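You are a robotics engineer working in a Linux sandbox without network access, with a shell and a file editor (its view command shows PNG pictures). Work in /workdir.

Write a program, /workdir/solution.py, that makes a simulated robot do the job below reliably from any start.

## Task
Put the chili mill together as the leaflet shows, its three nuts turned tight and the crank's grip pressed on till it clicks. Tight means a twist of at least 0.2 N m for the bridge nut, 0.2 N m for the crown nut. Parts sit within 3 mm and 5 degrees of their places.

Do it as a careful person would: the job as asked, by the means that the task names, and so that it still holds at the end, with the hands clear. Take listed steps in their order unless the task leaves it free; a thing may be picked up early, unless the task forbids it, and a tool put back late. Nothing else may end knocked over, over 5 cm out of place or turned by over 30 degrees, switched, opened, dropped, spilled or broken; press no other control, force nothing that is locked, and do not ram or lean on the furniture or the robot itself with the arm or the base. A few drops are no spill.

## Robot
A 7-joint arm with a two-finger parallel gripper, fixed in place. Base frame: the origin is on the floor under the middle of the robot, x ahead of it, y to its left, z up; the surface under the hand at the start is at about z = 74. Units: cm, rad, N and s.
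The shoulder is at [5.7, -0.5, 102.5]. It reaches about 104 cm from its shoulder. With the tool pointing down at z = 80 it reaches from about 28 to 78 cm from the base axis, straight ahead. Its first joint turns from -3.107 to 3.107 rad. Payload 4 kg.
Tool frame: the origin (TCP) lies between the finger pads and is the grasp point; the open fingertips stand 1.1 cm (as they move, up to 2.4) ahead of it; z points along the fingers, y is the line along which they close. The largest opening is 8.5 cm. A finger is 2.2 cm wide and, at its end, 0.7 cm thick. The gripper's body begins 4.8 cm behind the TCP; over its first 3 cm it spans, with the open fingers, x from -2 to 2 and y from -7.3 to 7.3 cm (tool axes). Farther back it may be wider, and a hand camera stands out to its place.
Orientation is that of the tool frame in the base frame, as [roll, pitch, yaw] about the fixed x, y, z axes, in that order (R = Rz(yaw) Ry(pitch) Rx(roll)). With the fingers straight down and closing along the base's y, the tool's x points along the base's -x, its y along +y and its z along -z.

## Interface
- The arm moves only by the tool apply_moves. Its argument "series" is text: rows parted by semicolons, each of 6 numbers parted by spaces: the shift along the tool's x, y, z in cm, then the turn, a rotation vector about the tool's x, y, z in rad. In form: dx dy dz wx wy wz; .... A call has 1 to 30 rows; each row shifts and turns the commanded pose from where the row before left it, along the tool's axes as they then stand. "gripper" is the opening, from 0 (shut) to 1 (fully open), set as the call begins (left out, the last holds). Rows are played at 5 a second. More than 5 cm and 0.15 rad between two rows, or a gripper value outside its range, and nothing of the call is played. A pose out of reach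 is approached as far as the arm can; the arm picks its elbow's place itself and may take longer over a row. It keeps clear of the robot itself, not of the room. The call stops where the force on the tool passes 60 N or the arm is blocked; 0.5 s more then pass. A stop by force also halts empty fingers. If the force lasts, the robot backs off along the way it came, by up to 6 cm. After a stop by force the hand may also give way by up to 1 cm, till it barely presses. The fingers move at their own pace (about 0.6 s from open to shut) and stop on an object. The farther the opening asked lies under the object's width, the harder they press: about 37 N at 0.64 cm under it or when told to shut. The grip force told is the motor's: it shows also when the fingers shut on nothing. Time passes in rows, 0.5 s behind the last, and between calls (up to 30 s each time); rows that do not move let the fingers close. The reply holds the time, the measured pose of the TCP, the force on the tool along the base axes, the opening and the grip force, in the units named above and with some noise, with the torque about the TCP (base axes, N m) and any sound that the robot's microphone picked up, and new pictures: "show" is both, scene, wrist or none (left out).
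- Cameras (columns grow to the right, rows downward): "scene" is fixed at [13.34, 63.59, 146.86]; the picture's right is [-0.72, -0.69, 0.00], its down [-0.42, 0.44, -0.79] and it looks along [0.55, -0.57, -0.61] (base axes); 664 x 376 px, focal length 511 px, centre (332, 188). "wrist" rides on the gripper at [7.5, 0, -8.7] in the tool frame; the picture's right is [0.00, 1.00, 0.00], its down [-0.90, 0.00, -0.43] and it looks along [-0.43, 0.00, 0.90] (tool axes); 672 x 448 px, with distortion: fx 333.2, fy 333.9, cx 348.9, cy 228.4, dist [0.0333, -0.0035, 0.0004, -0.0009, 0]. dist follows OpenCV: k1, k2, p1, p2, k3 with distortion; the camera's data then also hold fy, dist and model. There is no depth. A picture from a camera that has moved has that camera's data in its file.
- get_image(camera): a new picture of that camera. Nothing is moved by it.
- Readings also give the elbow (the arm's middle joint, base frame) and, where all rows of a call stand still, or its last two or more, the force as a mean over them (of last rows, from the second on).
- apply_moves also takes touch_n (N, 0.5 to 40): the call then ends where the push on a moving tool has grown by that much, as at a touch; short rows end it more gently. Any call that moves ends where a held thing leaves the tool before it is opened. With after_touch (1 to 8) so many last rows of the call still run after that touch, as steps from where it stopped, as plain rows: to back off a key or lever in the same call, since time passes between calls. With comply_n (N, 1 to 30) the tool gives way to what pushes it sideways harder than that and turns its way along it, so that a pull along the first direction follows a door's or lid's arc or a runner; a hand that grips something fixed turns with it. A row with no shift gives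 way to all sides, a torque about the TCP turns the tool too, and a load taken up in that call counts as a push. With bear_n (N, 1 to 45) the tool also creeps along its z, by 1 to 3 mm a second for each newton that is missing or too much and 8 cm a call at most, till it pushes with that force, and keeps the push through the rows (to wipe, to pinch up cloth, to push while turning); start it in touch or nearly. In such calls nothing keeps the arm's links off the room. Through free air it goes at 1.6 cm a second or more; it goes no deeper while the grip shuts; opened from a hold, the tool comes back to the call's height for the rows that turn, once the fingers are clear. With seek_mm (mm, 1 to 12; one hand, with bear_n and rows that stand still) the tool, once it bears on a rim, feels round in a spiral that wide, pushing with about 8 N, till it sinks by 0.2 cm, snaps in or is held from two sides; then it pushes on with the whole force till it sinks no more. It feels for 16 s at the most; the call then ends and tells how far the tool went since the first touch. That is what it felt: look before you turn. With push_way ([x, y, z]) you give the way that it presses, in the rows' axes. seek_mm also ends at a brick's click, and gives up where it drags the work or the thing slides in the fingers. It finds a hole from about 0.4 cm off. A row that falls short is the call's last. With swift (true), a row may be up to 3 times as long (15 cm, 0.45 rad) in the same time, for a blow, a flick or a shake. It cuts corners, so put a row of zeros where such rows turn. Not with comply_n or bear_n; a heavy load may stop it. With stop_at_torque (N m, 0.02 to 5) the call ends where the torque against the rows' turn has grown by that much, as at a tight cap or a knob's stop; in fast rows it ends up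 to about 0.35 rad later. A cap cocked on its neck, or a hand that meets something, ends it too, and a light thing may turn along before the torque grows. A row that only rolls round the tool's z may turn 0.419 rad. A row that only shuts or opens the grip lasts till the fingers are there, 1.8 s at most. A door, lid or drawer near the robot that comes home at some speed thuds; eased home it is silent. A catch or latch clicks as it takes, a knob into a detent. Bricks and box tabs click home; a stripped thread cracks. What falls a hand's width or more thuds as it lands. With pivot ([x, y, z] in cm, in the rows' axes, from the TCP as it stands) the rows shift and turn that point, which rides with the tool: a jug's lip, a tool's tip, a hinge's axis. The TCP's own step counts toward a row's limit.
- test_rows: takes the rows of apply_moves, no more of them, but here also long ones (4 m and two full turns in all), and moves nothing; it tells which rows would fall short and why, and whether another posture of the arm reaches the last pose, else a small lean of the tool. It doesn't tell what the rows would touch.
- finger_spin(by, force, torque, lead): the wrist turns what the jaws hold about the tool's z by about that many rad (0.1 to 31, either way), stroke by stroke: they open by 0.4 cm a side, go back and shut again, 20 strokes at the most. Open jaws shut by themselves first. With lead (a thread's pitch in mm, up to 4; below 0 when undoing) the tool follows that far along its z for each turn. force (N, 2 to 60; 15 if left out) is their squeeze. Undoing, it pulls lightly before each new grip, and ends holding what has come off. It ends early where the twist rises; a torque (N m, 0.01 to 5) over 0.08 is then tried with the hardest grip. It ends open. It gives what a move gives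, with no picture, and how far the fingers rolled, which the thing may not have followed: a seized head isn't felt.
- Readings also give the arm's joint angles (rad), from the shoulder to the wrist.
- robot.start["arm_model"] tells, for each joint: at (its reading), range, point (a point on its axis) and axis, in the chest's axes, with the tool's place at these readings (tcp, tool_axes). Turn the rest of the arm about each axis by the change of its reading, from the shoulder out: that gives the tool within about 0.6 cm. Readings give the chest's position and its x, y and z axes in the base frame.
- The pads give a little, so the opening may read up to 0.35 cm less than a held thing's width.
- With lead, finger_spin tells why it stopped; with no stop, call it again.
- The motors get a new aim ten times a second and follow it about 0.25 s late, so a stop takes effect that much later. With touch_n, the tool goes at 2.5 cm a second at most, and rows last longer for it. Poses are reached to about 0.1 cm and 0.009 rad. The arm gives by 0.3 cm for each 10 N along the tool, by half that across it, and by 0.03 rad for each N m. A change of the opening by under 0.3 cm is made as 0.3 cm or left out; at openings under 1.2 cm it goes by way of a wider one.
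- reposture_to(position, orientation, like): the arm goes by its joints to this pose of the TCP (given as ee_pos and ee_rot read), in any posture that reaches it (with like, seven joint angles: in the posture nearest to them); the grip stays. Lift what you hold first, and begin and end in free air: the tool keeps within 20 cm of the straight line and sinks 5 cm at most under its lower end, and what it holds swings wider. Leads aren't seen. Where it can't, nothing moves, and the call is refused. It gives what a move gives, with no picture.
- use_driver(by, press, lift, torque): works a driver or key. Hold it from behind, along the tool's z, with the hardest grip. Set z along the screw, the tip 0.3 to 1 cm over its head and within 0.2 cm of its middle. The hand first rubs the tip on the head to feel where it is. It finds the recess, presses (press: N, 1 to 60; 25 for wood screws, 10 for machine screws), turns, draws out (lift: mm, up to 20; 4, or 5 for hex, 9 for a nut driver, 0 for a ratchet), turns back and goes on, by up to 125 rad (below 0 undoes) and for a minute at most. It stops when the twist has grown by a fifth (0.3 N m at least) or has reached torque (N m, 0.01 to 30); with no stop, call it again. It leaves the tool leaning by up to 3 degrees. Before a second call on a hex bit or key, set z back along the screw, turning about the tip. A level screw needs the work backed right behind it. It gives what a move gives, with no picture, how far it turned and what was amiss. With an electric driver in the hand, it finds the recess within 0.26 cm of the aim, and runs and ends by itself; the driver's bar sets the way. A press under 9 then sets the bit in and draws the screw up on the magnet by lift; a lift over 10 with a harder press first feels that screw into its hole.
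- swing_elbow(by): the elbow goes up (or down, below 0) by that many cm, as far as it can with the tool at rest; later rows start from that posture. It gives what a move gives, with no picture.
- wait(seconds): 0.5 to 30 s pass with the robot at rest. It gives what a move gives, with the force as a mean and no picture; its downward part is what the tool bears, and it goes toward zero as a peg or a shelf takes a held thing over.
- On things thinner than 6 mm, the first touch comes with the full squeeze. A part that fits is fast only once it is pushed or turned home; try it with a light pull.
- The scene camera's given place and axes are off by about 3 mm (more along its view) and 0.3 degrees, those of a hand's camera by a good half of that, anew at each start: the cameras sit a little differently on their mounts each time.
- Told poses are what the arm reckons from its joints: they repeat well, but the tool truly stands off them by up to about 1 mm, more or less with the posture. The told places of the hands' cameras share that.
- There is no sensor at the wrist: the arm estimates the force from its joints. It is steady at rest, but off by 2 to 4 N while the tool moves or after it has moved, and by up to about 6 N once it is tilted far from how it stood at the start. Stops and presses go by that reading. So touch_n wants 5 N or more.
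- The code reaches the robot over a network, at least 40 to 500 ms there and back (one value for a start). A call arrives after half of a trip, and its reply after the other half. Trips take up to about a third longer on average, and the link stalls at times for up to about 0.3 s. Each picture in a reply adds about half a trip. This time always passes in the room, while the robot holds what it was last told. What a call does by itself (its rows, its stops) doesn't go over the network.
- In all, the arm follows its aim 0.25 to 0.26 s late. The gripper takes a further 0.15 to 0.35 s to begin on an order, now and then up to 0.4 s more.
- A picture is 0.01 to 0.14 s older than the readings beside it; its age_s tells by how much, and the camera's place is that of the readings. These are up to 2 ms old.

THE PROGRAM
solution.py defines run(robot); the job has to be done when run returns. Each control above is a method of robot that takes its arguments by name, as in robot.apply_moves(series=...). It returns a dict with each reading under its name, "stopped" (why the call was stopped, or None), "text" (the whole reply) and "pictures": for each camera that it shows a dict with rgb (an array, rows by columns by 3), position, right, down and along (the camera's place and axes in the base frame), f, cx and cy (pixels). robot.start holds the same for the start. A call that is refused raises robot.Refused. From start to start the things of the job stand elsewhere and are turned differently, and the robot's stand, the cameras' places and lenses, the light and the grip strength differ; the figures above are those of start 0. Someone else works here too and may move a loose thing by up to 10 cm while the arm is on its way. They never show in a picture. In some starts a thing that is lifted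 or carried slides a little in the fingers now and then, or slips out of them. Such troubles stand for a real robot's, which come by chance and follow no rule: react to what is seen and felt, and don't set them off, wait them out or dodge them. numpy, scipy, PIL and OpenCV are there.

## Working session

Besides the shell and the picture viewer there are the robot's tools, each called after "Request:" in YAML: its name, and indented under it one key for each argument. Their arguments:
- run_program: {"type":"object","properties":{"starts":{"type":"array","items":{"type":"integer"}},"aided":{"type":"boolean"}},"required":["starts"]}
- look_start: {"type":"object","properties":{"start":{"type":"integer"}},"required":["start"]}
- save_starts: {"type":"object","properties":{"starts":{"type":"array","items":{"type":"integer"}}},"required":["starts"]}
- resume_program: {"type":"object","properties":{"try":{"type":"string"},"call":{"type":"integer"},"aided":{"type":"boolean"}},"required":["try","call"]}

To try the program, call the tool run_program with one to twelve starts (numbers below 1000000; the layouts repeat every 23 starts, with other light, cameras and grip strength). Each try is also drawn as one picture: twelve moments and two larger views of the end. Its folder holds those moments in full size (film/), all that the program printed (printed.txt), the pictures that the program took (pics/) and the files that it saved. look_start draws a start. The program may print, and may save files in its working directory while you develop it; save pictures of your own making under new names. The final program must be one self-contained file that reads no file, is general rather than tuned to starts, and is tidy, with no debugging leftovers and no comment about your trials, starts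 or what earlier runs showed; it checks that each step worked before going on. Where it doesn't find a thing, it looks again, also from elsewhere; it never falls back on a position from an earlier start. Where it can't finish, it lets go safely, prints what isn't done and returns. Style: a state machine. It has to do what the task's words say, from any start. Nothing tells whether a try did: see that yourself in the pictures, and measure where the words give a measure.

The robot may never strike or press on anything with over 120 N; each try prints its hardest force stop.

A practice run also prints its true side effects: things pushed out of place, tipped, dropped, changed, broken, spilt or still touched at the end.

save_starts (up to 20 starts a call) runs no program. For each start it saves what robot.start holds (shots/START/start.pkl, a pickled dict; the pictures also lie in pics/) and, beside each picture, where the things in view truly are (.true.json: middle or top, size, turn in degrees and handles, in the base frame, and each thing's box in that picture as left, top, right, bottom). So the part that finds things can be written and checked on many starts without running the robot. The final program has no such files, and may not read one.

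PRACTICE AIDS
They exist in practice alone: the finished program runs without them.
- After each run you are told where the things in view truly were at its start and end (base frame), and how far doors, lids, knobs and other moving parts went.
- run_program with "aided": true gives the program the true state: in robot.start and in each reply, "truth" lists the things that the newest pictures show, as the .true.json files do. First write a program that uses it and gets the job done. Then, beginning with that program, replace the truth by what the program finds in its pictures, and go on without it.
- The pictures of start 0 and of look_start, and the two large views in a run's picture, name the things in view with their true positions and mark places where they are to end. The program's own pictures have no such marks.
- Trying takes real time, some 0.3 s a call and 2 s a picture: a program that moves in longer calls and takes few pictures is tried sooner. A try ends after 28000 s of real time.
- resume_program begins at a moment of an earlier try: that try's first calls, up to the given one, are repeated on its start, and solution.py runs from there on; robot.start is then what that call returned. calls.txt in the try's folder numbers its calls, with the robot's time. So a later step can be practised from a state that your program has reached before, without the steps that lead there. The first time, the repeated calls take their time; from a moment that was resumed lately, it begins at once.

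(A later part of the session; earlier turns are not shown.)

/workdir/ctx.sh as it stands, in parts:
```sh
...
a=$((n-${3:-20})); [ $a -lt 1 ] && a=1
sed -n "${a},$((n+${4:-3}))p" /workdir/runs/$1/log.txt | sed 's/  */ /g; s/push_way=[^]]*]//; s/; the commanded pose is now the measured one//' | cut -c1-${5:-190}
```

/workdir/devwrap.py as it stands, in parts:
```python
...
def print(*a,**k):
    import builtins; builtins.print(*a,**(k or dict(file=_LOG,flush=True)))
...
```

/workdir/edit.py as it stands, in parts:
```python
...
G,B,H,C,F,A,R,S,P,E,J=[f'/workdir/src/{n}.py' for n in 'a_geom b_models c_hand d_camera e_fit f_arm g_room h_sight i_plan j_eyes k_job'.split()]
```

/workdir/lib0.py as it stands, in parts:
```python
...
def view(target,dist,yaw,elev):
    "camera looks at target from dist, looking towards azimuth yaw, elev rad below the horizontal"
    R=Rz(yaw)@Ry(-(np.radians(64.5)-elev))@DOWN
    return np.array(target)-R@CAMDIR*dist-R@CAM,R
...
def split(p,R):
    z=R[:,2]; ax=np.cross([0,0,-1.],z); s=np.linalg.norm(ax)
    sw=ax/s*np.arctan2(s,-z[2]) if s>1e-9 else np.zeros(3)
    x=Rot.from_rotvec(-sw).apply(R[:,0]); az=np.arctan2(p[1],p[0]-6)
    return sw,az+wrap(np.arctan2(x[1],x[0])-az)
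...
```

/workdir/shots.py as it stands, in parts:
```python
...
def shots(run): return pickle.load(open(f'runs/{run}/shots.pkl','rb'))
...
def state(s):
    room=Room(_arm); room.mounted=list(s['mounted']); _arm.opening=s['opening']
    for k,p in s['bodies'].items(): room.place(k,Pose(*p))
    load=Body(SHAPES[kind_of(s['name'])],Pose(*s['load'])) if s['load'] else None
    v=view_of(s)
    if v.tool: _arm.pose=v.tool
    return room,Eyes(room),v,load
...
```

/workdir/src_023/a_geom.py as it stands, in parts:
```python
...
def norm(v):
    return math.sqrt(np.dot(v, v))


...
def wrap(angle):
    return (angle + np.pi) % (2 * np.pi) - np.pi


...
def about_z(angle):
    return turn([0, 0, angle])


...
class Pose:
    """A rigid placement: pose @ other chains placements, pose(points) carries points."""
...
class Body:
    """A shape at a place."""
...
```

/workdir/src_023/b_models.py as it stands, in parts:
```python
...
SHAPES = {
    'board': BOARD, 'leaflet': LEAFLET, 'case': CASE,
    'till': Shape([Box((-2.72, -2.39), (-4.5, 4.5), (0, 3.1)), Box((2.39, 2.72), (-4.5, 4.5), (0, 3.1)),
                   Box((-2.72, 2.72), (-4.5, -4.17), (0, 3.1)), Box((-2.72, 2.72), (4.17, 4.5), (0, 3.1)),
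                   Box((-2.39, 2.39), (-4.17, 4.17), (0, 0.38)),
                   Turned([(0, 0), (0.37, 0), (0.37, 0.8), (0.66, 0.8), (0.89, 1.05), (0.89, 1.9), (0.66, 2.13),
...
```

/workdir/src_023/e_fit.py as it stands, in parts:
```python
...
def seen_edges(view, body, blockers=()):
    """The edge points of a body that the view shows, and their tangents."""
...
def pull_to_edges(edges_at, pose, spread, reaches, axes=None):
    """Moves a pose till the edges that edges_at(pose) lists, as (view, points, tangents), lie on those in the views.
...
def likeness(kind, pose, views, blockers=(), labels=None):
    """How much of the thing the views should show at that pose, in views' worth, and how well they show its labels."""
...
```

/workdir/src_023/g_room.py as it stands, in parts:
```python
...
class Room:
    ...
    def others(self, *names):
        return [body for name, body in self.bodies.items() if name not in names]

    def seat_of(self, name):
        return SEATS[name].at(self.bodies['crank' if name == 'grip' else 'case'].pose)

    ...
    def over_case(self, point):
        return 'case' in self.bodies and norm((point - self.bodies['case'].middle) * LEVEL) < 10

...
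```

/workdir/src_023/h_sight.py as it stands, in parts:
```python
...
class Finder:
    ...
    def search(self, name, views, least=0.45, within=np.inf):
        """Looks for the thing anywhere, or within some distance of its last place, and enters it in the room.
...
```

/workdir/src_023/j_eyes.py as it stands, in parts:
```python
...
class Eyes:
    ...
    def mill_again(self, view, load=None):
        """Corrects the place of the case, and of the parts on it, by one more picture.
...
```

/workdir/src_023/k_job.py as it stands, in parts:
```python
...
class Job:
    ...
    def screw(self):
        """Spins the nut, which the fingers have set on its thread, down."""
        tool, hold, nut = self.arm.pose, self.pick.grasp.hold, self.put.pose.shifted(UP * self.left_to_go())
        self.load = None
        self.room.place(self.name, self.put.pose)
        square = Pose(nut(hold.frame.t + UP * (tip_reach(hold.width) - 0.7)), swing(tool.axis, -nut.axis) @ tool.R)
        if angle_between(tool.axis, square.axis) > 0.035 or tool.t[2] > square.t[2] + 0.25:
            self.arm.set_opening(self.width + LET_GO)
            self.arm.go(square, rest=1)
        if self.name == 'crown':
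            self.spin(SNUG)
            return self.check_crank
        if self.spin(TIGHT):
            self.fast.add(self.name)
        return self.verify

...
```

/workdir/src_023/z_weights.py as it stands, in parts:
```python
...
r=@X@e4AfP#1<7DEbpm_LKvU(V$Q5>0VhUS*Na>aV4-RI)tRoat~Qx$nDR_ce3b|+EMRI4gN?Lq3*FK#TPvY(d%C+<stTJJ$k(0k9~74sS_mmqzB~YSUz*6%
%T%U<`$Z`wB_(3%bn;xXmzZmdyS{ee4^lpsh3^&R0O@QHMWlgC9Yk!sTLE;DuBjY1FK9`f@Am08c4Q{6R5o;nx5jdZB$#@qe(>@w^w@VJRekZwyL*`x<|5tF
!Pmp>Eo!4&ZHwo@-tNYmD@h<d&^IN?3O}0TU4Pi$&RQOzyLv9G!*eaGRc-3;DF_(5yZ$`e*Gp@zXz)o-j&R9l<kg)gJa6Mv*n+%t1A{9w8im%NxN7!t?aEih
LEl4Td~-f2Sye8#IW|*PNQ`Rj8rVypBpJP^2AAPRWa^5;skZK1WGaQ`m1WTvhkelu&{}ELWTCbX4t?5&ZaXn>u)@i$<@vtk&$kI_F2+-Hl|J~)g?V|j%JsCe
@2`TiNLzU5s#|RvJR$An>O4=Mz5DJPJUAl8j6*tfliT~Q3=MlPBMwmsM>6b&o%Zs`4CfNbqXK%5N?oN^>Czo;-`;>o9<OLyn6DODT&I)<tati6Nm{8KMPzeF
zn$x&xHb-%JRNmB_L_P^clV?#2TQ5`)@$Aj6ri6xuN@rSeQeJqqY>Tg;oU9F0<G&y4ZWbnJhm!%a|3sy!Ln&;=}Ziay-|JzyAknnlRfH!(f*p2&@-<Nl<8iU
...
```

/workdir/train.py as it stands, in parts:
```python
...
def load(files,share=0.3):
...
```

View /workdir/v/a.png

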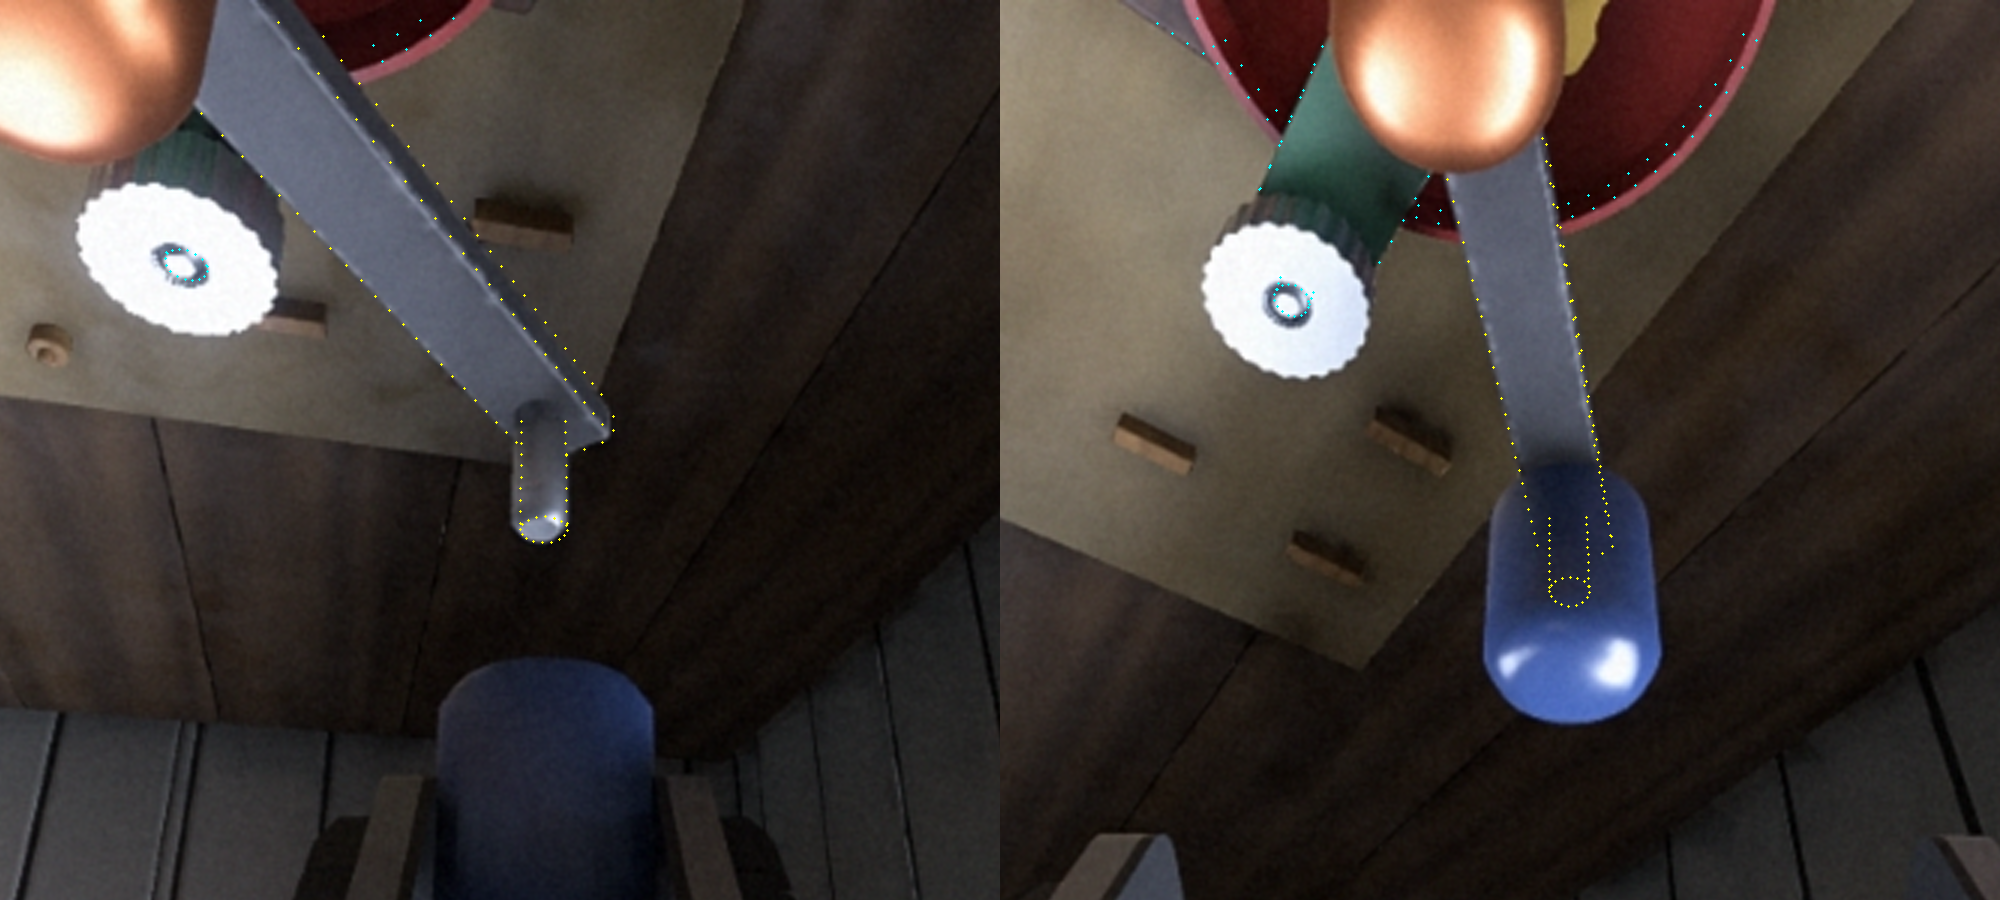

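```bash
cd /workdir && export OPENBLAS_NUM_THREADS=1 && cat > t13.py <<'E'
import pickle,glob
for f in sorted(glob.glob('runs/0[12][089]_*/shots.pkl')):
    S=pickle.load(open(f,'rb')); out=[]; last=None
    for s in S:
        if 'crank' not in s['mounted'] or not s['truth']: continue
        T={t['name']:t for t in s['truth']}
        if 'mill crank' in T and 'crown nut' in T and 'mill case' in T and T['crown nut']['centre'][2]>92:
            cur=(round((T['mill crank']['yaw']-T['mill case']['yaw']-40+180)%360-180,1),T['crown nut']['yaw'])
            if cur!=last: out.append(f"{s['tag'][:7]}/{s['name'][:2]} {cur[0]},{cur[1]}")
            last=cur
    print(f.split('/')[1],' | '.join(out[-6:]))
E
python t13.py; cat src/c_hand.py | sed -n 1,54p
```

```text
018_start115 align/cr 0.0,-126.0 | check_c/cr -8.0,-127.0 | check_c/cr 0.0,-121.0 | check_c/cr -1.0,-145.0 | verify/gr 0.0,-144.0
018_start116 align/cr 0.0,141.0 | check_c/cr -8.0,141.0 | check_c/cr 1.0,146.0 | check_c/cr 0.0,124.0
018_start117 align/cr -14.0,-18.0 | check_c/cr -15.0,-26.0 | check_c/cr -1.0,-15.0 | check_c/cr -2.0,-32.0
018_start121 align/cr 1.0,16.0 | check_c/cr -7.0,7.0 | check_c/cr -1.0,13.0 | check_c/cr 1.0,15.0 | check_c/cr 1.0,1.0
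018_start124 align/cr 1.0,-157.0 | check_c/cr -7.0,-161.0 | check_c/cr 0.0,-156.0 | check_c/cr 0.0,-178.0 | verify/gr 0.0,-177.0
018_start125 align/cr -1.0,-66.0 | check_c/cr -8.0,-70.0 | check_c/cr -1.0,-64.0 | check_c/cr 0.0,-64.0 | check_c/cr 0.0,-81.0 | verify/gr 1.0,-80.0
018_start132 
018_start133 align/cr 1.0,-79.0 | check_c/cr -8.0,-94.0 | check_c/cr 1.0,-88.0 | check_c/cr 1.0,-109.0
018_start134 
018_start135 check_c/cr -8.0,9.0 | check_c/cr -4.0,12.0 | check_c/cr -3.0,14.0 | check_c/cr -1.0,15.0 | check_c/cr 0.0,17.0 | check_c/cr 0.0,7.0
018_start136 align/cr 0.0,-166.0 | check_c/cr -8.0,-169.0 | check_c/cr 0.0,-163.0 | check_c/cr -1.0,178.0
018_start137 align/cr -1.0,-115.0 | check_c/cr -7.0,-124.0 | check_c/cr 0.0,-114.0 | check_c/cr 0.0,-132.0 | verify/gr 1.0,-131.0
019_start132 align/cr 14.0,65.0 | check_c/cr 15.0,63.0 | check_c/cr 4.0,54.0 | check_c/cr 2.0,52.0 | check_c/cr 1.0,52.0 | verify/gr 2.0,52.0
019_start134 align/cr -1.0,-18.0 | check_c/cr -8.0,-20.0 | check_c/cr 0.0,-15.0 | check_c/cr 0.0,-36.0 | verify/gr 0.0,-35.0
019_start140 align/cr 0.0,-108.0 | check_c/cr -7.0,-109.0 | check_c/cr 1.0,-104.0 | check_c/cr 0.0,-121.0
019_start141 align/cr 0.0,-23.0 | check_c/cr -7.0,-26.0 | check_c/cr 0.0,-20.0 | check_c/cr 0.0,-40.0 | verify/gr 1.0,-40.0
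019_start142 align/cr 0.0,-18.0 | check_c/cr -8.0,-22.0 | check_c/cr 1.0,-15.0 | check_c/cr 0.0,-35.0 | verify/gr -1.0,-35.0
019_start143 align/cr 1.0,-47.0 | check_c/cr -8.0,-45.0 | check_c/cr -1.0,-39.0 | check_c/cr 1.0,-38.0 | check_c/cr 1.0,-56.0 | verify/gr 0.0,-56.0
019_start146 
019_start148 align/cr 0.0,-77.0 | check_c/cr -8.0,-77.0 | check_c/cr 2.0,-72.0 | check_c/cr 2.0,-89.0 | verify/gr 2.0,-88.0
019_start150 align/cr -1.0,-31.0 | check_c/cr -8.0,-39.0 | check_c/cr -1.0,-33.0 | check_c/cr 0.0,-32.0 | check_c/cr 0.0,-48.0
019_start151 align/cr -1.0,-18.0 | check_c/cr -7.0,-17.0 | check_c/cr 1.0,-12.0 | check_c/cr 1.0,-36.0
019_start153 align/cr 0.0,146.0 | check_c/cr -8.0,148.0 | check_c/cr 1.0,155.0 | check_c/cr 1.0,133.0
019_start160 align/cr 0.0,-71.0 | check_c/cr -7.0,-93.0 | check_c/cr 0.0,-87.0 | check_c/cr -1.0,-106.0 | verify/gr 0.0,-106.0
020_start161 check_c/cr 0.0,-83.0 | check_c/cr -3.0,-104.0 | check_c/cr -3.0,-103.0 | check_c/cr -2.0,-102.0 | check_c/cr -3.0,-103.0 | verify/gr -2.0,-103.0
020_start162 align/cr 1.0,95.0 | check_c/cr -6.0,92.0 | check_c/cr 0.0,97.0 | check_c/cr 0.0,81.0
020_start167 align/cr 0.0,59.0 | check_c/cr -7.0,57.0 | check_c/cr -1.0,62.0 | check_c/cr 0.0,63.0 | check_c/cr 0.0,47.0 | verify/gr -1.0,47.0
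020_start168 align/cr -1.0,-106.0 | check_c/cr -7.0,-108.0 | check_c/cr 0.0,-103.0 | check_c/cr -1.0,-120.0 | verify/gr 0.0,-119.0
020_start169 check_c/cr -7.0,135.0 | check_c/cr -3.0,139.0 | check_c/cr -1.0,140.0 | check_c/cr -2.0,140.0 | check_c/cr -2.0,122.0 | verify/gr -1.0,123.0
020_start172 align/cr 0.0,-113.0 | check_c/cr -8.0,-113.0 | check_c/cr 0.0,-107.0 | check_c/cr 0.0,-128.0 | verify/gr 1.0,-127.0
020_start175 align/cr 1.0,112.0 | check_c/cr -7.0,111.0 | check_c/cr 0.0,116.0 | check_c/cr 0.0,93.0 | verify/gr 1.0,94.0
020_start176 align/cr -1.0,-125.0 | check_c/cr -8.0,-129.0 | check_c/cr -1.0,-123.0 | check_c/cr -1.0,-141.0
020_start177 align/cr -1.0,28.0 | check_c/cr -7.0,24.0 | check_c/cr -1.0,29.0 | check_c/cr 0.0,30.0 | check_c/cr 0.0,8.0 | verify/gr 0.0,9.0
020_start179 align/cr -17.0,-48.0 | check_c/cr -15.0,-56.0 | check_c/cr 0.0,-46.0 | check_c/cr -2.0,-68.0 | verify/gr -1.0,-68.0
020_start181 align/cr -1.0,-68.0 | check_c/cr -8.0,-67.0 | check_c/cr 0.0,-63.0 | check_c/cr -2.0,-84.0 | verify/gr -3.0,-84.0
020_start182 align/cr -2.0,0.0 | check_c/cr -8.0,-5.0 | check_c/cr 0.0,1.0 | check_c/cr 0.0,-15.0 | verify/gr 1.0,-14.0


# ---------------------------------------------------------------- the hand, in the tool frame

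FULL_OPENING = 8.5
CAMERA_MOUNT = Pose((7.5, 0, -8.765), np.c_[(0, 1, 0), (-0.9023, 0, -0.4311), (-0.4311, 0, 0.9023)])
HAND_BODY = Shape([Box((-2, 2), (-3.8, 3.8), (-9, -4.8)), rod(3.9, -20, -8.3), rod(4.8, -34, -20),
                   Box((6.0, 10.2), (-1.5, 1.5), (-12.2, -7.9)), Box((3, 8.2), (-4.9, 4.9), (-19.5, -12.6)),
                   Box((-5.6, -3.5), (-2.5, 2.5), (-12.5, -7.6))])
PAD_LINES = (((1.1, 4.919, -2.4), (1.1, 4.919, 0.2), 14), ((1.1, 4.398, -2.4), (1.1, 4.398, 0.2), 14),
             ((-1.1, 4.262, -2.4), (-1.1, 4.262, 0.2), 14), ((-0.4, 4.29, 1.1), (0.4, 4.29, 1.1), 5),
             ((1.1, 4.55, -2.709), (1.1, 4.9, -2.709), 4), ((0.9, 4.35, 0.976), (0.9, 4.8, 0.976), 4),
             ((-1.1, 4.33, -2.692), (-1.1, 4.45, -2.692), 2))


def tip_reach(opening):
    """How far the fingertips stand ahead of the tool point; they swing forward as they close."""
    return 5.7 * np.sqrt(1 - (opening / 11.4 - 0.093) ** 2) - 3.27


def link(a, b, half_width, half_thickness):
    (ya, za), (yb, zb) = a, b
    at = Pose((0, ya, za), turn([np.arctan2(ya - yb, zb - za), 0, 0]))
    return Box((-half_width, half_width), (-half_thickness, half_thickness),
               (-half_thickness, np.hypot(yb - ya, zb - za) + half_thickness), at=at)


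@functools.lru_cache(None)
def _fingers(opening):
    h, tip = opening / 2, tip_reach(opening)
    drive = 0.8 * (1 - opening / FULL_OPENING) - 0.12
    knuckle = np.array([3.06 + 3.17 * np.cos(drive), -8.35 + 3.17 * np.sin(drive)])
    pads, links = [], []
    for side in (-1, 1):
        flip = np.array([side, 1])
        pads += [Box((-1.1, 1.1), (side * h, side * (h + 0.72)), (tip - 3.75, tip)),
                 Box((-0.8, 0.8), (side * (h + 0.72), side * (h + 1.4)), (tip - 4.0, tip - 0.75))]
        links += [Box((-1.35, 1.35), (side * (h + 0.3), side * (h + 2.6)), (tip - 5.6, tip - 4.1)),
                  link(flip * (1.32, -7.75), flip * (h + 0.83, tip - 4.55), 1.95, 0.62),
                  link(flip * knuckle, flip * (h + 2.57, tip - 5.1), 1.4, 0.55),
                  link(flip * (3.06, -8.35), flip * knuckle, 1.0, 0.6)]
    return Shape(pads), Shape(links)


def fingers(opening):
    """The pads and the links that carry them."""
    return _fingers(round(float(np.clip(opening, 0, FULL_OPENING)), 1))


@functools.lru_cache(None)
def hand_points(opening):
    """Surface points of the pads and of the rest of the hand."""
    pads, links = fingers(opening)
    return pads.surface(0.4), np.r_[links.surface(0.9), HAND_BODY.surface(1.3)]
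```

```bash
cd /workdir && for r in runs/02[0]_* runs/019_*; do echo -n "$r: "; awk '/== insert grip/{f=1} f&&/== release/{exit} f{print}' $r/log.txt | grep -E "seek|TOUCH" | sed 's/  */ /g; s/push_way=[^]]*]//' | cut -c1-260 | tr '\n' '~' | cut -c1-420; echo; done
```

```text
runs/020_start161:  #556 t1738 15 rows touch_n=6.0 -> [73.61 -6.91 97.86] F[-0.7 0.8 1.1] w2.80 stopped in row 12: TOUCH~ #557 t1742 10 rows bear_n=8  seek_mm=4 -> [73.51 -6.93 95.94] F[-2.2 -1.6 0.4] w2.80 the tool went since the first touch: [-0.15, -0.01, -1.79] | stopped in row 10: it sank and bears again, or is held from two sides~

runs/020_start162: 
runs/020_start167:  #449 t1413 14 rows touch_n=6.0 -> [ 69.26 -13.37 97.34] F[ 0. -2.3 2. ] w2.79 stopped in row 14: TOUCH~ #450 t1422 10 rows bear_n=8  seek_mm=4 -> [ 69.18 -13.44 95.8 ] F[-1.1 -2.1 4.5] w2.79 the tool went since the first touch: [-0.14, -0.08, 0.0] | stopped in row 10: it sank and bears again, or is held from two sides~

runs/020_start168:  #42 t101 9 rows touch_n=6.0 -> [ 49.11 -20.42 78.66] F[-0.2 3.4 1.2] w2.79 stopped in row 9: TOUCH~

runs/020_start169:  #486 t1576 3 rows touch_n=6.0 -> [ 38.94 -65.03 96.74] F[2.4 1.2 2.8] w2.81 stopped in row 3: TOUCH~ #487 t1582 10 rows bear_n=8  seek_mm=4 -> [ 39.44 -64.85 94.83] F[ 3.7 -0.3 3.9] w2.81 the tool went since the first touch: [0.51, 0.19, -1.92] | stopped in row 10: it sank and bears again, or is held from two sides~

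runs/020_start172: 
runs/020_start175:  #441 t1447 9 rows touch_n=6.0 -> [52.66 23.14 78.43] F[2. 1.6 2. ] w2.81 stopped in row 9: TOUCH~

runs/020_start176:  #435 t1395 8 rows touch_n=6.0 -> [ 52.21 -33.1 78.23] F[-0.7 0.1 3. ] w2.81 stopped in row 8: TOUCH~

runs/020_start177:  #424 t1389 15 rows touch_n=6.0 -> [ 74.65 -15.88 97.78] F[-2.4 2.8 -1. ] w2.80 stopped in row 12: TOUCH~ #425 t1392 10 rows bear_n=8  seek_mm=4 -> [ 74.62 -15.78 96.01] F[-1.9 0.7 -0.3] w2.80 the tool went since the first touch: [-0.02, 0.01, -1.65] | stopped in row 10: it sank and bears again, or is held from two sides~

runs/020_start179:  #438 t1414 15 rows touch_n=6.0 -> [69.47 -3.34 98.08] F[-0.5 -1.2 1.9] w2.76 stopped in row 13: TOUCH~ #439 t1421 10 rows bear_n=8  seek_mm=4 -> [69.49 -3.06 96.08] F[0.5 0.2 2.6] w2.76 the tool went since the first touch: [0.01, 0.29, -2.0] | stopped in row 10: it sank and bears again, or is held from two sides~

runs/020_start181:  #407 t1551 15 rows touch_n=6.0 -> [ 39.63 -64.68 98.06] F[ 1.9 -1.1 0.4] w2.80 stopped in row 14: TOUCH~ #408 t1561 10 rows bear_n=8  seek_mm=4 -> [ 39.61 -64.68 96.39] F[ 2.1 -0.3 0.7] w2.80 the tool went since the first touch: [0.02, -0.03, -0.06] | stopped in row 10: it sank and bears again, or is held from two sides~

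runs/020_start182:  #399 t1513 10 rows touch_n=6.0 -> [73.47 -6.7 95.78] F[-3.8 0.7 -2.6] w2.77 stopped in row 10: TOUCH~

runs/019_start132:  #439 t1514 15 rows touch_n=6.0 -> [ 69.47 -13.34 97.53] F[-0.6 1.4 1.7] w2.75 stopped in row 14: TOUCH~ #440 t1521 10 rows bear_n=8  seek_mm=4 -> [ 69.38 -13.67 95.64] F[0.1 1.9 2.9] w2.75 the tool went since the first touch: [-0.08, -0.32, -1.91] | stopped in row 10: it sank and bears again, or is held from two sides~

runs/019_start134: 
runs/019_start140:  #475 t1573 2 rows touch_n=6.0 -> [ 74.61 -15.73 96.94] F[ 4. -0.5 0.2] w2.81 stopped in row 2: TOUCH~ #476 t1576 10 rows bear_n=8  seek_mm=4 -> [ 74.56 -15.66 96.22] F[ 3.4 -0.4 1. ] w2.81 the tool went since the first touch: [-0.06, 0.08, -0.65] | stopped in row 10: it sank and bears again, or is held from two sides~

runs/019_start141:  #419 t1369 9 rows touch_n=6.0 -> [67.84 -0.91 95.87] F[-0.1 -7. 1.5] w2.77 stopped in row 9: TOUCH~

runs/019_start142:  #422 t1528 8 rows touch_n=6.0 -> [ 51.59 -32.42 78.59] F[-1.8 -1.9 2.2] w2.81 stopped in row 8: TOUCH~

runs/019_start143:  #497 t1545 8 rows touch_n=6.0 -> [58.16 15.59 95.88] F[ 0.9 -1.7 -0.6] w2.73 stopped in row 8: TOUCH~

runs/019_start146: 
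runs/019_start148:  #426 t1402 15 rows touch_n=6.0 -> [ 68.37 -33.19 97.55] F[ 3.4 -2. -0.3] w2.81 stopped in row 15: TOUCH~ #427 t1408 10 rows bear_n=8  seek_mm=4 -> [ 68.66 -32.88 95.68] F[ 2.8 -2.1 2.9] w2.81 the tool went since the first touch: [0.33, 0.33, -1.88] | stopped in row 10: it sank and bears again, or is held from two sides~

runs/019_start150: 
runs/019_start151:  #529 t1664 15 rows touch_n=6.0 -> [ 70.19 -10.23 96.93] F[1.1 2.3 2.7] w2.75 stopped in row 13: TOUCH~ #530 t1668 10 rows bear_n=8  seek_mm=4 -> [ 70.1 -10.24 95.3 ] F[1.6 4.1 2.1] w2.75 the tool went since the first touch: [-0.13, -0.03, -1.7] | stopped in row 10: it sank and bears again, or is held from two sides~

runs/019_start153:  #447 t1498 8 rows touch_n=6.0 -> [ 52.55 -34.17 78.45] F[-1.3 1.2 0.1] w2.79 stopped in row 8: TOUCH~

runs/019_start160:  #446 t1438 9 rows touch_n=6.0 -> [53.27 -3.89 78.31] F[1.4 2.6 2.1] w2.80 stopped in row 9: TOUCH~
```

```bash
cd /workdir && sed -n 75,110p src/i_plan.py; awk '/== align grip/{f=1} f{print}' runs/020_start181/log.txt | sed 's/  */ /g; s/push_way=[^]]*]//' | cut -c1-220
```

```text
        return Seat([frame @ pose for pose in self.poses], self.entry, frame.R @ self.way, self.early, self.threaded)


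def turned(point, count=24, yaw=0.0):
    return [Pose(point, about_z(yaw + 2 * np.pi * k / count)) for k in range(count)]


def on_spindle(height, count=24, yaw=0.0, **options):
    return Seat(turned(UP * height, count, yaw), SPINDLE_TOP - height, **options)


SEATS = {
    'till': Seat([Pose((0, CASE_FRONT + 4.6, APRON_TOP + 0.15))], 9.3, way=(0, 1, 0), early=6.0),
    'cone': on_spindle(CASE_TOP, early=2.0),
    'ring': on_spindle(CASE_TOP, early=2.5),
    'sleeve': on_spindle(9.8, early=1.0),
    'hopper': on_spindle(SEAT_TOP, early=1.1),
    'bridge': on_spindle(POST_TOP, 2),
    'first nut': Seat(turned((-POST_X, 0, 14.2)), STUD_TOP - 14.2, threaded=True),
    'second nut': Seat(turned((POST_X, 0, 14.2)), STUD_TOP - 14.2, threaded=True),
    'washer': on_spindle(14.2, early=0.3),
    'collar': on_spindle(14.7),
    'crank': on_spindle(15.7, 1, CRANK_ANGLE),
    'crown': on_spindle(17.3, threaded=True),
    'grip': Seat(turned((CRANK_THROW, 0, PIN_FOOT)), PIN_TOP - PIN_FOOT, early=0.5),
}
HOVER = 2.6
BACK_OFF = 3.5
LET_GO = 0.8


class Pick:
    """A grasp with the tool pose and the opening to take it with."""

    def __init__(self, grasp, tool, opening, cost):
        self.grasp, self.tool, self.opening, self.cost = grasp, tool, opening, cost
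== align grip left 4.68
 #404 picture 104 wrist
 in_hand: moved [-0.06 -0.01 0.06] turned 0.2 share 0.71 err [0. 0.04 0.09] tilt 1/0 (0.0s)
 mill_again: share True case [ 41.67 -56.95 75.19] -136.36 (0.2s)
== insert grip left 4.70
 #405 t1546 4 rows -> [ 39.48 -64.73 98.84] F[ 0.4 -0.2 -0.8] w2.80 
 #406 t1547 2 rows -> [ 39.52 -64.68 98.93] F[ 1.6 -1.2 -1. ] w2.80 
 #407 t1551 15 rows touch_n=6.0 -> [ 39.63 -64.68 98.06] F[ 1.9 -1.1 0.4] w2.80 stopped in row 14: TOUCH
 #408 t1561 10 rows bear_n=8  seek_mm=4 -> [ 39.61 -64.68 96.39] F[ 2.1 -0.3 0.7] w2.80 the tool went since the first touch: [0.02, -0.03, -0.06] | stopped in row 10: it sank and bears again, or is held from two sides
== release grip left 0.07
 #409 t1563 3 rows gripper=0.42 -> [ 39.68 -64.77 96.29] F[ 1.1 -0.6 0.5] w3.64 
 #410 t1565 5 rows -> [ 37.59 -64.45 99.71] F[ 2.1 -0.6 -1.5] w3.64 
== press_grip grip
 #411 t1567 3 rows gripper=0.0 -> [ 37.61 -64.44 99.71] F[ 2. -0.4 -1.6] w0.00 
 #412 t1572 22 rows -> [ 40.79 -65.12 102.09] F[ 0.1 -0.4 -0.7] w0.00 
 #413 t1577 22 rows touch_n=6.0 -> [ 40.66 -65.05 99.17] F[ 0.3 -1.6 3.4] w0.00 
 #414 t1580 8 rows bear_n=15  -> [ 40.66 -65.03 99.04] F[ 0.7 1.6 15.1] w0.00 heard: snap
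 #415 t1582 4 rows -> [ 40.66 -65.09 101.62] F[ 0.4 -0.6 -1.4] w0.00 
== verify grip
 #416 t1585 3 rows gripper=1.0 -> [ 40.66 -65.09 101.62] F[ 0.3 -0.4 -1.3] w8.52 
 #417 t1590 22 rows -> [ 40.78 -63.3 101.66] F[ 1.4 -0.5 -1.4] w8.52 
 #418 picture 105 wrist
 mill_again: share True case [ 41.66 -56.92 75.19] -136.11 (0.1s)
 off_seat: grip 0.02 err [-0. -0.02 0.12] tilt 0/0 (0.1s)
SAVED 418
== choose grip
== finish grip
 #419 t1593 7 rows -> [ 41.22 -61. 107.17] F[ 0. 0. -0.5] w8.52 
the mill is put together
cpu 58.613812037
```

```bash
cd /workdir && export OPENBLAS_NUM_THREADS=1 && cat edit.py && cat > t14.py <<'E'
from shots import *
import re
def fit(room,view,load,play):
    home, blockers = room.seat_of('crank').poses[0], room.others('crank', 'leaflet', 'board')+[Body(load.shape,view.tool@load.pose)]
    def edges_at(pose): return [(view, *seen_edges(view, Body(SHAPES['crank'], pose), blockers))]
    poses=[home @ Pose(R=about_z(angle)) for angle in np.radians(np.arange(-180,180,3))]
    ag=lambda p: np.prod(likeness('crank',p,[view],blockers))
    fits = [pull_to_edges(edges_at, p, play, (6, 3, 2), home.R) for p in sorted(poses,key=ag)[-6:]]
    return max(fits, key=lambda f: f[1] + ag(f[0]))
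E_=[]
for f in sorted(glob.glob('runs/0[12][089]_*/shots.pkl')):
    run=f.split('/')[1]; S=shots(run); log=open(f'runs/{run}/log.txt').read()
    for k,s in enumerate(S):
        if s['tag']=='align' and s['name']=='grip' and s['opening'] is not None and 'held' in s:
            room,eyes,v,load=state(s); load=Body(load.shape,Pose(*s['held']))
            if not room.over_case((v.tool@load.pose).t) and norm(((v.tool@load.pose).t-room.bodies['crank'].pose((8,0,0)))[:2])>1.5: continue
            eyes.mill_again(v,load)
            pin=lambda p:p((8,0,3.6))
            old=pin(room.bodies['crank'].pose)
            tail=log[log.index(f"picture {k} wrist"):]; tail=tail[:tail.find('== release')]
            m=re.search(r'since the first touch: \[([^\]]*)\]',tail)
            last=np.array(re.findall(r'-> \[([^\]]*)\]',tail)[-1].split(),float)
            end=last+v.tool.R@load.pose.t
            out=[]
            for play in ([0.03,0.03,0.05,0.01,0.02,0.1],[0.15,0.15,0.03,0.005,0.01,0.1]):
                p,sh=fit(room,v,load,play); out.append(f"{(pin(p)-old).round(2)} sh {sh:.2f} lk {np.round(likeness('crank',p,[v]),2)}")
            print(run,'went',(end-old)[:2].round(2),'seek' if m else '    ',*out,flush=True)
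E
python t14.py
```

```text
def sub(f,a,b,n=1):
    s=open(f).read(); assert s.count(a)>=1,(f,a); assert n==0 or s.count(a)==n,(f,a,s.count(a)); open(f,'w').write(s.replace(a,b))
def between(f,a,b,new):
    "replaces from marker a up to (not including) marker b"
    s=open(f).read(); i=s.index(a); j=s.index(b,i+1) if b else len(s); open(f,'w').write(s[:i]+new+s[j:])
G,B,H,C,F,A,R,S,P,E,J=[f'/workdir/src/{n}.py' for n in 'a_geom b_models c_hand d_camera e_fit f_arm g_room h_sight i_plan j_eyes k_job'.split()]
018_start115 went [-0.08 -0.04]      [ 0.   -0.07 -0.1 ] sh 0.72 lk [0.33 0.08] [ 0.01 -0.07 -0.1 ] sh 0.72 lk [0.33 0.08]
018_start116 went [0.   0.02]      [ 0.08  0.06 -0.01] sh 0.54 lk [0.87 0.19] [ 0.04  0.13 -0.01] sh 0.69 lk [0.87 0.17]
018_start117 went [-0.33 -0.42] seek [-0.49 -0.64  0.04] sh 0.45 lk [0.31 0.28] [-0.48 -0.63  0.04] sh 0.46 lk [0.31 0.28]
018_start121 went [-0.09  0.06]      [-0.1  -0.11 -0.07] sh 0.55 lk [0.63 0.52] [-0.11  0.04 -0.01] sh 0.56 lk [0.61 0.49]
018_start124 went [-0.08  0.11] seek [ 0.02  0.01 -0.01] sh 0.71 lk [0.37 0.41] [ 0.04  0.02 -0.01] sh 0.72 lk [0.37 0.41]
018_start125 went [0.09 0.23] seek [ 0.   -0.09 -0.16] sh 0.38 lk [0.8  0.52] [-0.03  0.04 -0.1 ] sh 0.40 lk [0.8  0.52]
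018_start125 went [ 0.07 -0.08] seek [ 0.03 -0.06 -0.14] sh 0.42 lk [0.8  0.46] [-0.    0.07 -0.08] sh 0.44 lk [0.8  0.46]
018_start133 went [ 0.03 -0.05]      [ 0.14  0.   -0.24] sh 0.58 lk [1.   0.76] [ 0.14 -0.09 -0.17] sh 0.57 lk [1.   0.78]
018_start135 went [0.01 0.04]      [-0.    0.01  0.02] sh 0.48 lk [1.   0.67] [0.04 0.01 0.01] sh 0.58 lk [1.   0.69]
018_start136 went [0.01 0.01]      [-0.01  0.02  0.04] sh 0.65 lk [0.35 0.45] [0.01 0.03 0.04] sh 0.67 lk [0.35 0.45]
018_start137 went [0.02 0.  ]      [-2.16 -1.39 -0.14] sh 0.28 lk [1.   0.57] [-2.15 -1.46 -0.13] sh 0.27 lk [1.   0.55]
019_start132 went [-0.08 -0.35] seek [-0.06 -0.16 -0.17] sh 0.50 lk [0.5  0.07] [-0.07 -0.16 -0.13] sh 0.55 lk [0.5  0.08]
019_start134 went [0.   0.04]      [0.   0.01 0.02] sh 0.65 lk [0.35 0.34] [0.01 0.01 0.02] sh 0.66 lk [0.35 0.34]
019_start140 went [1.06 0.61] seek [-0.17  0.01  0.2 ] sh 0.45 lk [0.65 0.11] [-0.1  -0.01  0.2 ] sh 0.50 lk [0.65 0.11]
019_start140 went [-0.13  0.14] seek [0.05 0.14 0.13] sh 0.62 lk [0.63 0.69] [0.01 0.22 0.19] sh 0.62 lk [0.61 0.69]
019_start141 went [-0.04 -0.01]      [ 0.07 -0.02 -0.06] sh 0.49 lk [0.91 0.24] [ 0.08 -0.09 -0.06] sh 0.64 lk [0.91 0.22]
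019_start142 went [-14.86 -28.66]      [ 0.02 -0.04  0.02] sh 0.38 lk [0.69 0.66] [ 0.09 -0.19  0.05] sh 0.34 lk [0.67 0.8 ]
019_start142 went [-0.05 -0.02]      [-0.03  0.02  0.03] sh 0.73 lk [1.   0.61] [-0.04  0.02  0.03] sh 0.73 lk [1.   0.61]
019_start143 went [0.02 0.04]      [ 0.03 -0.04  0.11] sh 0.63 lk [0.3  0.13] [ 0.03 -0.04  0.11] sh 0.64 lk [0.3  0.13]
019_start148 went [0.31 0.37] seek [ 0.08  0.   -0.09] sh 0.48 lk [1.   0.68] [ 0.08  0.02 -0.09] sh 0.53 lk [1.   0.68]
019_start150 went [-0.    0.03]      [ 0.41  0.33 -0.06] sh 0.25 lk [0.72 0.14] [ 0.52  0.45 -0.05] sh 0.20 lk [0.72 0.12]
019_start151 went [-0.1   0.03] seek [-0.11 -0.15 -0.13] sh 0.47 lk [0.76 0.46] [-0.13  0.06 -0.04] sh 0.46 lk [0.74 0.41]
019_start160 went [0.03 0.55] seek [ 0.04 -0.05 -0.18] sh 0.49 lk [1.   0.75] [ 0.02 -0.17 -0.11] sh 0.52 lk [1.   0.75]
020_start161 went [-0.01 -0.04] seek [-0.01 -0.09 -0.11] sh 0.56 lk [0.33 0.07] [ 0.   -0.08 -0.11] sh 0.58 lk [0.35 0.07]
020_start162 went [ 0.   -0.01]      [-0.04 -0.04 -0.03] sh 0.56 lk [0.85 0.24] [-0.14 -0.04 -0.03] sh 0.66 lk [0.85 0.23]
020_start167 went [-0.2   0.04] seek [-0.09 -0.1  -0.1 ] sh 0.40 lk [1.   0.62] [-0.25 -0.18 -0.05] sh 0.47 lk [1.   0.62]
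020_start168 went [0.05 0.17]      [ 0.08  0.06 -0.02] sh 0.65 lk [1.   0.52] [0.04 0.1  0.01] sh 0.74 lk [1.   0.55]
020_start168 went [ 0.69 -0.03]      [0.04 0.07 0.05] sh 0.51 lk [0.57 0.22] [0.04 0.06 0.02] sh 0.54 lk [0.59 0.24]
020_start168 went [0.02 0.04]      [0.05 0.07 0.03] sh 0.46 lk [0.74 0.56] [0.04 0.06 0.02] sh 0.51 lk [0.74 0.56]
020_start169 went [0.47 0.15] seek [ 4.87  0.84 -0.04] sh 0.19 lk [0.83 0.11] [ 0.42 -0.11 -0.07] sh 0.42 lk [0.65 0.13]
020_start172 went [ 0.   -0.02]      [-0.02 -0.06 -0.07] sh 0.42 lk [0.57 0.17] [-0.03 -0.03 -0.08] sh 0.47 lk [0.57 0.18]
020_start175 went [0.09 0.04] seek [ 4.64 -1.98 -0.03] sh 0.21 lk [0.54 0.27] [ 4.58 -1.99 -0.03] sh 0.20 lk [0.54 0.27]
020_start176 went [ 0.06 -0.04]      [0.1  0.07 0.08] sh 0.43 lk [1.   0.69] [ 0.06 -0.01  0.06] sh 0.43 lk [1.   0.69]
020_start177 went [-0.06  0.09] seek [-0.01 -0.01  0.02] sh 0.71 lk [0.5  0.52] [-0.03 -0.02  0.01] sh 0.75 lk [0.5  0.52]
020_start179 went [-0.05  0.56] seek [-0.03 -0.09 -0.14] sh 0.41 lk [1.  0.8] [-0.03 -0.18 -0.05] sh 0.41 lk [1.   0.79]
020_start179 went [0.   0.25] seek [-0.   -0.08 -0.13] sh 0.44 lk [1.   0.78] [-0.02 -0.13 -0.06] sh 0.43 lk [1.   0.78]
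020_start181 went [0.1  0.01] seek [ 0.1  -0.02 -0.03] sh 0.50 lk [1.   0.74] [ 0.15  0.02 -0.05] sh 0.55 lk [1.   0.74]
020_start182 went [0.   0.08]      [ 0.04 -0.06 -0.14] sh 0.62 lk [0.33 0.41] [ 0.05 -0.05 -0.14] sh 0.61 lk [0.33 0.4 ]
```

```bash
cd /workdir && export OPENBLAS_NUM_THREADS=1 && cat > t15.py <<'E'
from shots import *
import time
def fit(room,view,step=4):
    home, blockers = room.seat_of('crank').poses[0], room.others('crank', 'grip', 'leaflet', 'board')
    def edges_at(pose): return [(view, *seen_edges(view, Body(SHAPES['crank'], pose), blockers))]
    poses=[home @ Pose(R=about_z(angle)) for angle in np.radians(np.arange(-180,180,step))]
    ag=lambda p: np.prod(likeness('crank',p,[view],blockers))
    fits = [pull_to_edges(edges_at, p, [0.03,0.03,0.05,0.01,0.02,0.1], (6, 3, 2), home.R) for p in poses]
    return sorted([(f[1]+ag(f[0]),f[1],ag(f[0]),np.degrees(wrap(f[0].yaw-home.yaw))) for f in fits])[::-1]
for f in sorted(glob.glob('runs/0[12][089]_*/shots.pkl')):
    run=f.split('/')[1]; S=shots(run); ks=[k for k,s in enumerate(S) if s['tag']=='check_crank' and s['opening'] is not None]
    for k in ks[:1]+[k for k,s in enumerate(S) if s['tag']=='verify' and s['name']=='grip'][-1:]:
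        s=S[k]; room,eyes,v,load=state(s); eyes.mill_again(v); T={t['name']:t for t in s['truth']}
        t0=time.time(); r=fit(room,v); dt=time.time()-t0
        tr=(T['mill crank']['yaw']-T['mill case']['yaw']-40+180)%360-180 if 'mill crank' in T and 'mill case' in T else np.nan
        nx=next(x for x in r if abs(x[3]-r[0][3])>6)
        print(run,s['tag'][:5],'true',tr,'best',np.round(r[0],2),'next',np.round(nx,2),f'{dt:.1f}s',flush=True)
E
python t15.py
```

```text
018_start115 check true -8.0 best [ 1.26  0.55  0.71 -7.74] next [  0.66   0.16   0.5  -15.98] 3.4s
018_start115 verif true 0.0 best [ 0.83  0.36  0.47 -0.03] next [ 0.54  0.09  0.45 -6.3 ] 3.2s
018_start116 check true -8.0 best [ 1.11  0.47  0.64 -7.49] next [ 0.56  0.13  0.43 -0.04] 3.3s
018_start116 verif true 0.0 best [0.68 0.29 0.39 0.67] next [0.46 0.14 0.32 9.09] 3.1s
018_start117 check true -15.0 best [  1.     0.27   0.73 -10.84] next [  0.69   0.12   0.57 -20.52] 3.0s
018_start117 verif true -2.0 best [ 0.55  0.23  0.32 -0.65] next [ 0.33  0.12  0.21 -9.82] 2.4s
018_start121 check true -7.0 best [ 1.23  0.52  0.7  -7.63] next [  0.68   0.14   0.54 -16.27] 3.0s
018_start121 verif true 1.0 best [0.72 0.31 0.41 0.53] next [  0.57   0.52   0.06 175.99] 3.1s
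018_start124 check true -7.0 best [ 1.25  0.56  0.69 -7.2 ] next [  0.59   0.16   0.43 -16.2 ] 3.0s
018_start124 verif true 0.0 best [ 0.77  0.39  0.38 -0.24] next [   0.49    0.45    0.04 -180.  ] 3.1s
018_start125 check true -8.0 best [ 1.1   0.5   0.6  -8.64] next [  0.54   0.12   0.42 -19.22] 3.2s
018_start125 verif true 1.0 best [0.62 0.32 0.3  0.41] next [   0.36    0.36    0.   -164.  ] 2.1s
018_start133 check true -8.0 best [ 1.15  0.54  0.61 -7.66] next [  0.52   0.16   0.36 -16.22] 3.3s
018_start133 verif true 1.0 best [0.77 0.35 0.42 0.86] next [  0.51   0.45   0.06 176.  ] 3.1s
018_start135 check true -8.0 best [ 1.28  0.61  0.68 -8.31] next [  0.79   0.21   0.59 -16.97] 2.8s
018_start135 verif true 0.0 best [0.69 0.44 0.25 0.02] next [  0.32   0.21   0.11 -12.84] 1.5s
018_start136 check true -8.0 best [ 1.29  0.59  0.7  -7.91] next [  0.61   0.17   0.45 -16.65] 2.7s
018_start136 verif true -1.0 best [ 0.93  0.45  0.47 -0.6 ] next [  0.58   0.21   0.37 -16.43] 2.7s
018_start137 check true -7.0 best [ 1.29  0.58  0.7  -7.38] next [ 0.72  0.23  0.49 -1.29] 2.8s
018_start137 verif true 1.0 best [0.71 0.33 0.38 1.3 ] next [   0.49    0.45    0.04 -179.99] 2.8s
019_start132 check true 15.0 best [ 0.95  0.53  0.42 16.07] next [0.46 0.15 0.31 9.  ] 3.0s
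019_start132 verif true 2.0 best [0.66 0.29 0.37 2.5 ] next [  0.48   0.42   0.05 175.31] 2.9s
019_start134 check true -8.0 best [ 1.14  0.49  0.65 -6.83] next [ 0.6   0.14  0.46 -0.81] 3.0s
019_start134 verif true 0.0 best [0.65 0.27 0.38 1.22] next [ 0.4   0.1   0.3  -8.88] 2.8s
019_start140 check true -7.0 best [ 1.19  0.5   0.7  -7.56] next [  0.64   0.1    0.54 -15.94] 2.6s
019_start140 verif true 0.0 best [ 0.61  0.33  0.28 -0.21] next [ 0.32  0.14  0.18 -7.91] 1.6s
019_start141 check true -7.0 best [ 1.16  0.51  0.66 -6.75] next [ 0.54  0.09  0.45 -0.53] 2.8s
019_start141 verif true 1.0 best [0.7  0.33 0.37 0.52] next [0.37 0.1  0.27 8.36] 2.5s
019_start142 check true -8.0 best [ 1.28  0.69  0.59 -7.77] next [  0.57   0.21   0.36 -15.2 ] 2.8s
019_start142 verif true -1.0 best [ 0.76  0.38  0.38 -0.18] next [ 0.46  0.13  0.32 -7.07] 2.5s
019_start143 check true -8.0 best [ 1.23  0.58  0.65 -8.08] next [  0.81   0.17   0.64 -14.45] 2.6s
019_start143 verif true 0.0 best [0.59 0.27 0.31 1.16] next [0.32 0.1  0.23 9.  ] 2.3s
019_start148 check true -8.0 best [ 1.21  0.68  0.53 -8.04] next [0.54 0.19 0.36 0.24] 2.7s
019_start148 verif true 2.0 best [0.57 0.25 0.32 2.98] next [ 0.34  0.29  0.05 99.4 ] 2.1s
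019_start150 check true -8.0 best [ 1.22  0.6   0.63 -7.89] next [ 0.55  0.18  0.38 -0.49] 2.8s
019_start150 verif true 0.0 best [0.66 0.32 0.34 0.29] next [ 0.53  0.28  0.25 12.46] 2.9s
019_start151 check true -7.0 best [ 1.19  0.54  0.66 -7.32] next [0.54 0.06 0.47 0.63] 2.9s
019_start151 verif true 1.0 best [0.68 0.31 0.36 1.48] next [  0.52   0.45   0.08 138.41] 2.9s
019_start153 check true -8.0 best [ 1.15  0.5   0.65 -7.78] next [ 0.46  0.07  0.4  -0.78] 3.0s
019_start160 check true -7.0 best [ 1.16  0.53  0.64 -7.13] next [0.61 0.12 0.49 0.37] 3.0s
019_start160 verif true 0.0 best [ 0.68  0.33  0.35 -0.29] next [   0.56    0.52    0.04 -175.99] 2.9s
020_start161 check true -8.0 best [ 1.24  0.58  0.66 -7.24] next [0.6  0.12 0.48 0.79] 2.9s
020_start161 verif true -2.0 best [ 0.91  0.44  0.47 -1.69] next [  0.62   0.2    0.42 -13.97] 2.8s
020_start162 check true -6.0 best [ 1.19  0.5   0.69 -6.37] next [  0.6    0.14   0.46 -16.25] 2.8s
020_start162 verif true 0.0 best [ 0.68  0.31  0.37 -0.18] next [   0.59    0.53    0.06 -180.  ] 2.8s
020_start167 check true -7.0 best [ 1.08  0.48  0.6  -6.94] next [0.57 0.19 0.38 0.65] 3.1s
020_start167 verif true -1.0 best [ 0.67  0.29  0.38 -0.62] next [  0.44   0.14   0.3  -12.14] 2.8s
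020_start168 check true -7.0 best [ 1.33  0.65  0.68 -7.16] next [  0.64   0.18   0.46 -16.13] 2.8s
020_start168 verif true 0.0 best [0.63 0.26 0.37 0.29] next [0.43 0.11 0.31 9.06] 2.7s
020_start169 check true -7.0 best [ 1.27  0.54  0.72 -8.12] next [ 0.87  0.21  0.66 -1.11] 2.9s
020_start169 verif true -1.0 best [0.52 0.23 0.29 0.51] next [0.33 0.12 0.21 7.96] 1.8s
020_start172 check true -8.0 best [ 1.12  0.49  0.64 -8.13] next [  0.6    0.15   0.45 -14.61] 3.0s
020_start172 verif true 1.0 best [0.69 0.38 0.31 1.21] next [ 0.33  0.15  0.19 15.49] 2.4s
020_start175 check true -7.0 best [ 1.34  0.65  0.7  -6.9 ] next [  0.66   0.22   0.44 -16.3 ] 3.0s
020_start175 verif true 1.0 best [0.81 0.4  0.41 1.02] next [ 0.47  0.14  0.33 -7.94] 2.8s
020_start176 check true -8.0 best [ 1.19  0.53  0.66 -7.33] next [ 0.52  0.11  0.41 -0.79] 2.7s
020_start176 verif true -1.0 best [ 0.66  0.28  0.39 -0.78] next [0.37 0.09 0.28 6.99] 2.5s
020_start177 check true -7.0 best [ 1.22  0.51  0.71 -7.22] next [  0.75   0.12   0.62 -13.55] 2.8s
020_start177 verif true 0.0 best [ 0.66  0.35  0.3  -0.3 ] next [   0.4    0.4    0.  -173.5] 2.1s
020_start179 check true -15.0 best [  1.2    0.52   0.68 -14.66] next [ 0.58  0.22  0.36 -4.78] 2.9s
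020_start179 verif true -1.0 best [ 0.65  0.27  0.39 -1.02] next [0.43 0.11 0.32 8.66] 3.0s
020_start181 check true -8.0 best [ 1.32  0.59  0.73 -8.03] next [  0.86   0.23   0.63 -15.9 ] 2.8s
020_start181 verif true -3.0 best [ 0.62  0.37  0.25 -1.5 ] next [ 0.32  0.16  0.16 -9.3 ] 1.6s
020_start182 check true -8.0 best [ 1.06  0.42  0.64 -6.82] next [  0.52   0.11   0.41 -14.68] 2.9s
020_start182 verif true 1.0 best [0.91 0.43 0.48 1.5 ] next [ 0.58  0.14  0.44 -8.14] 2.7s
```

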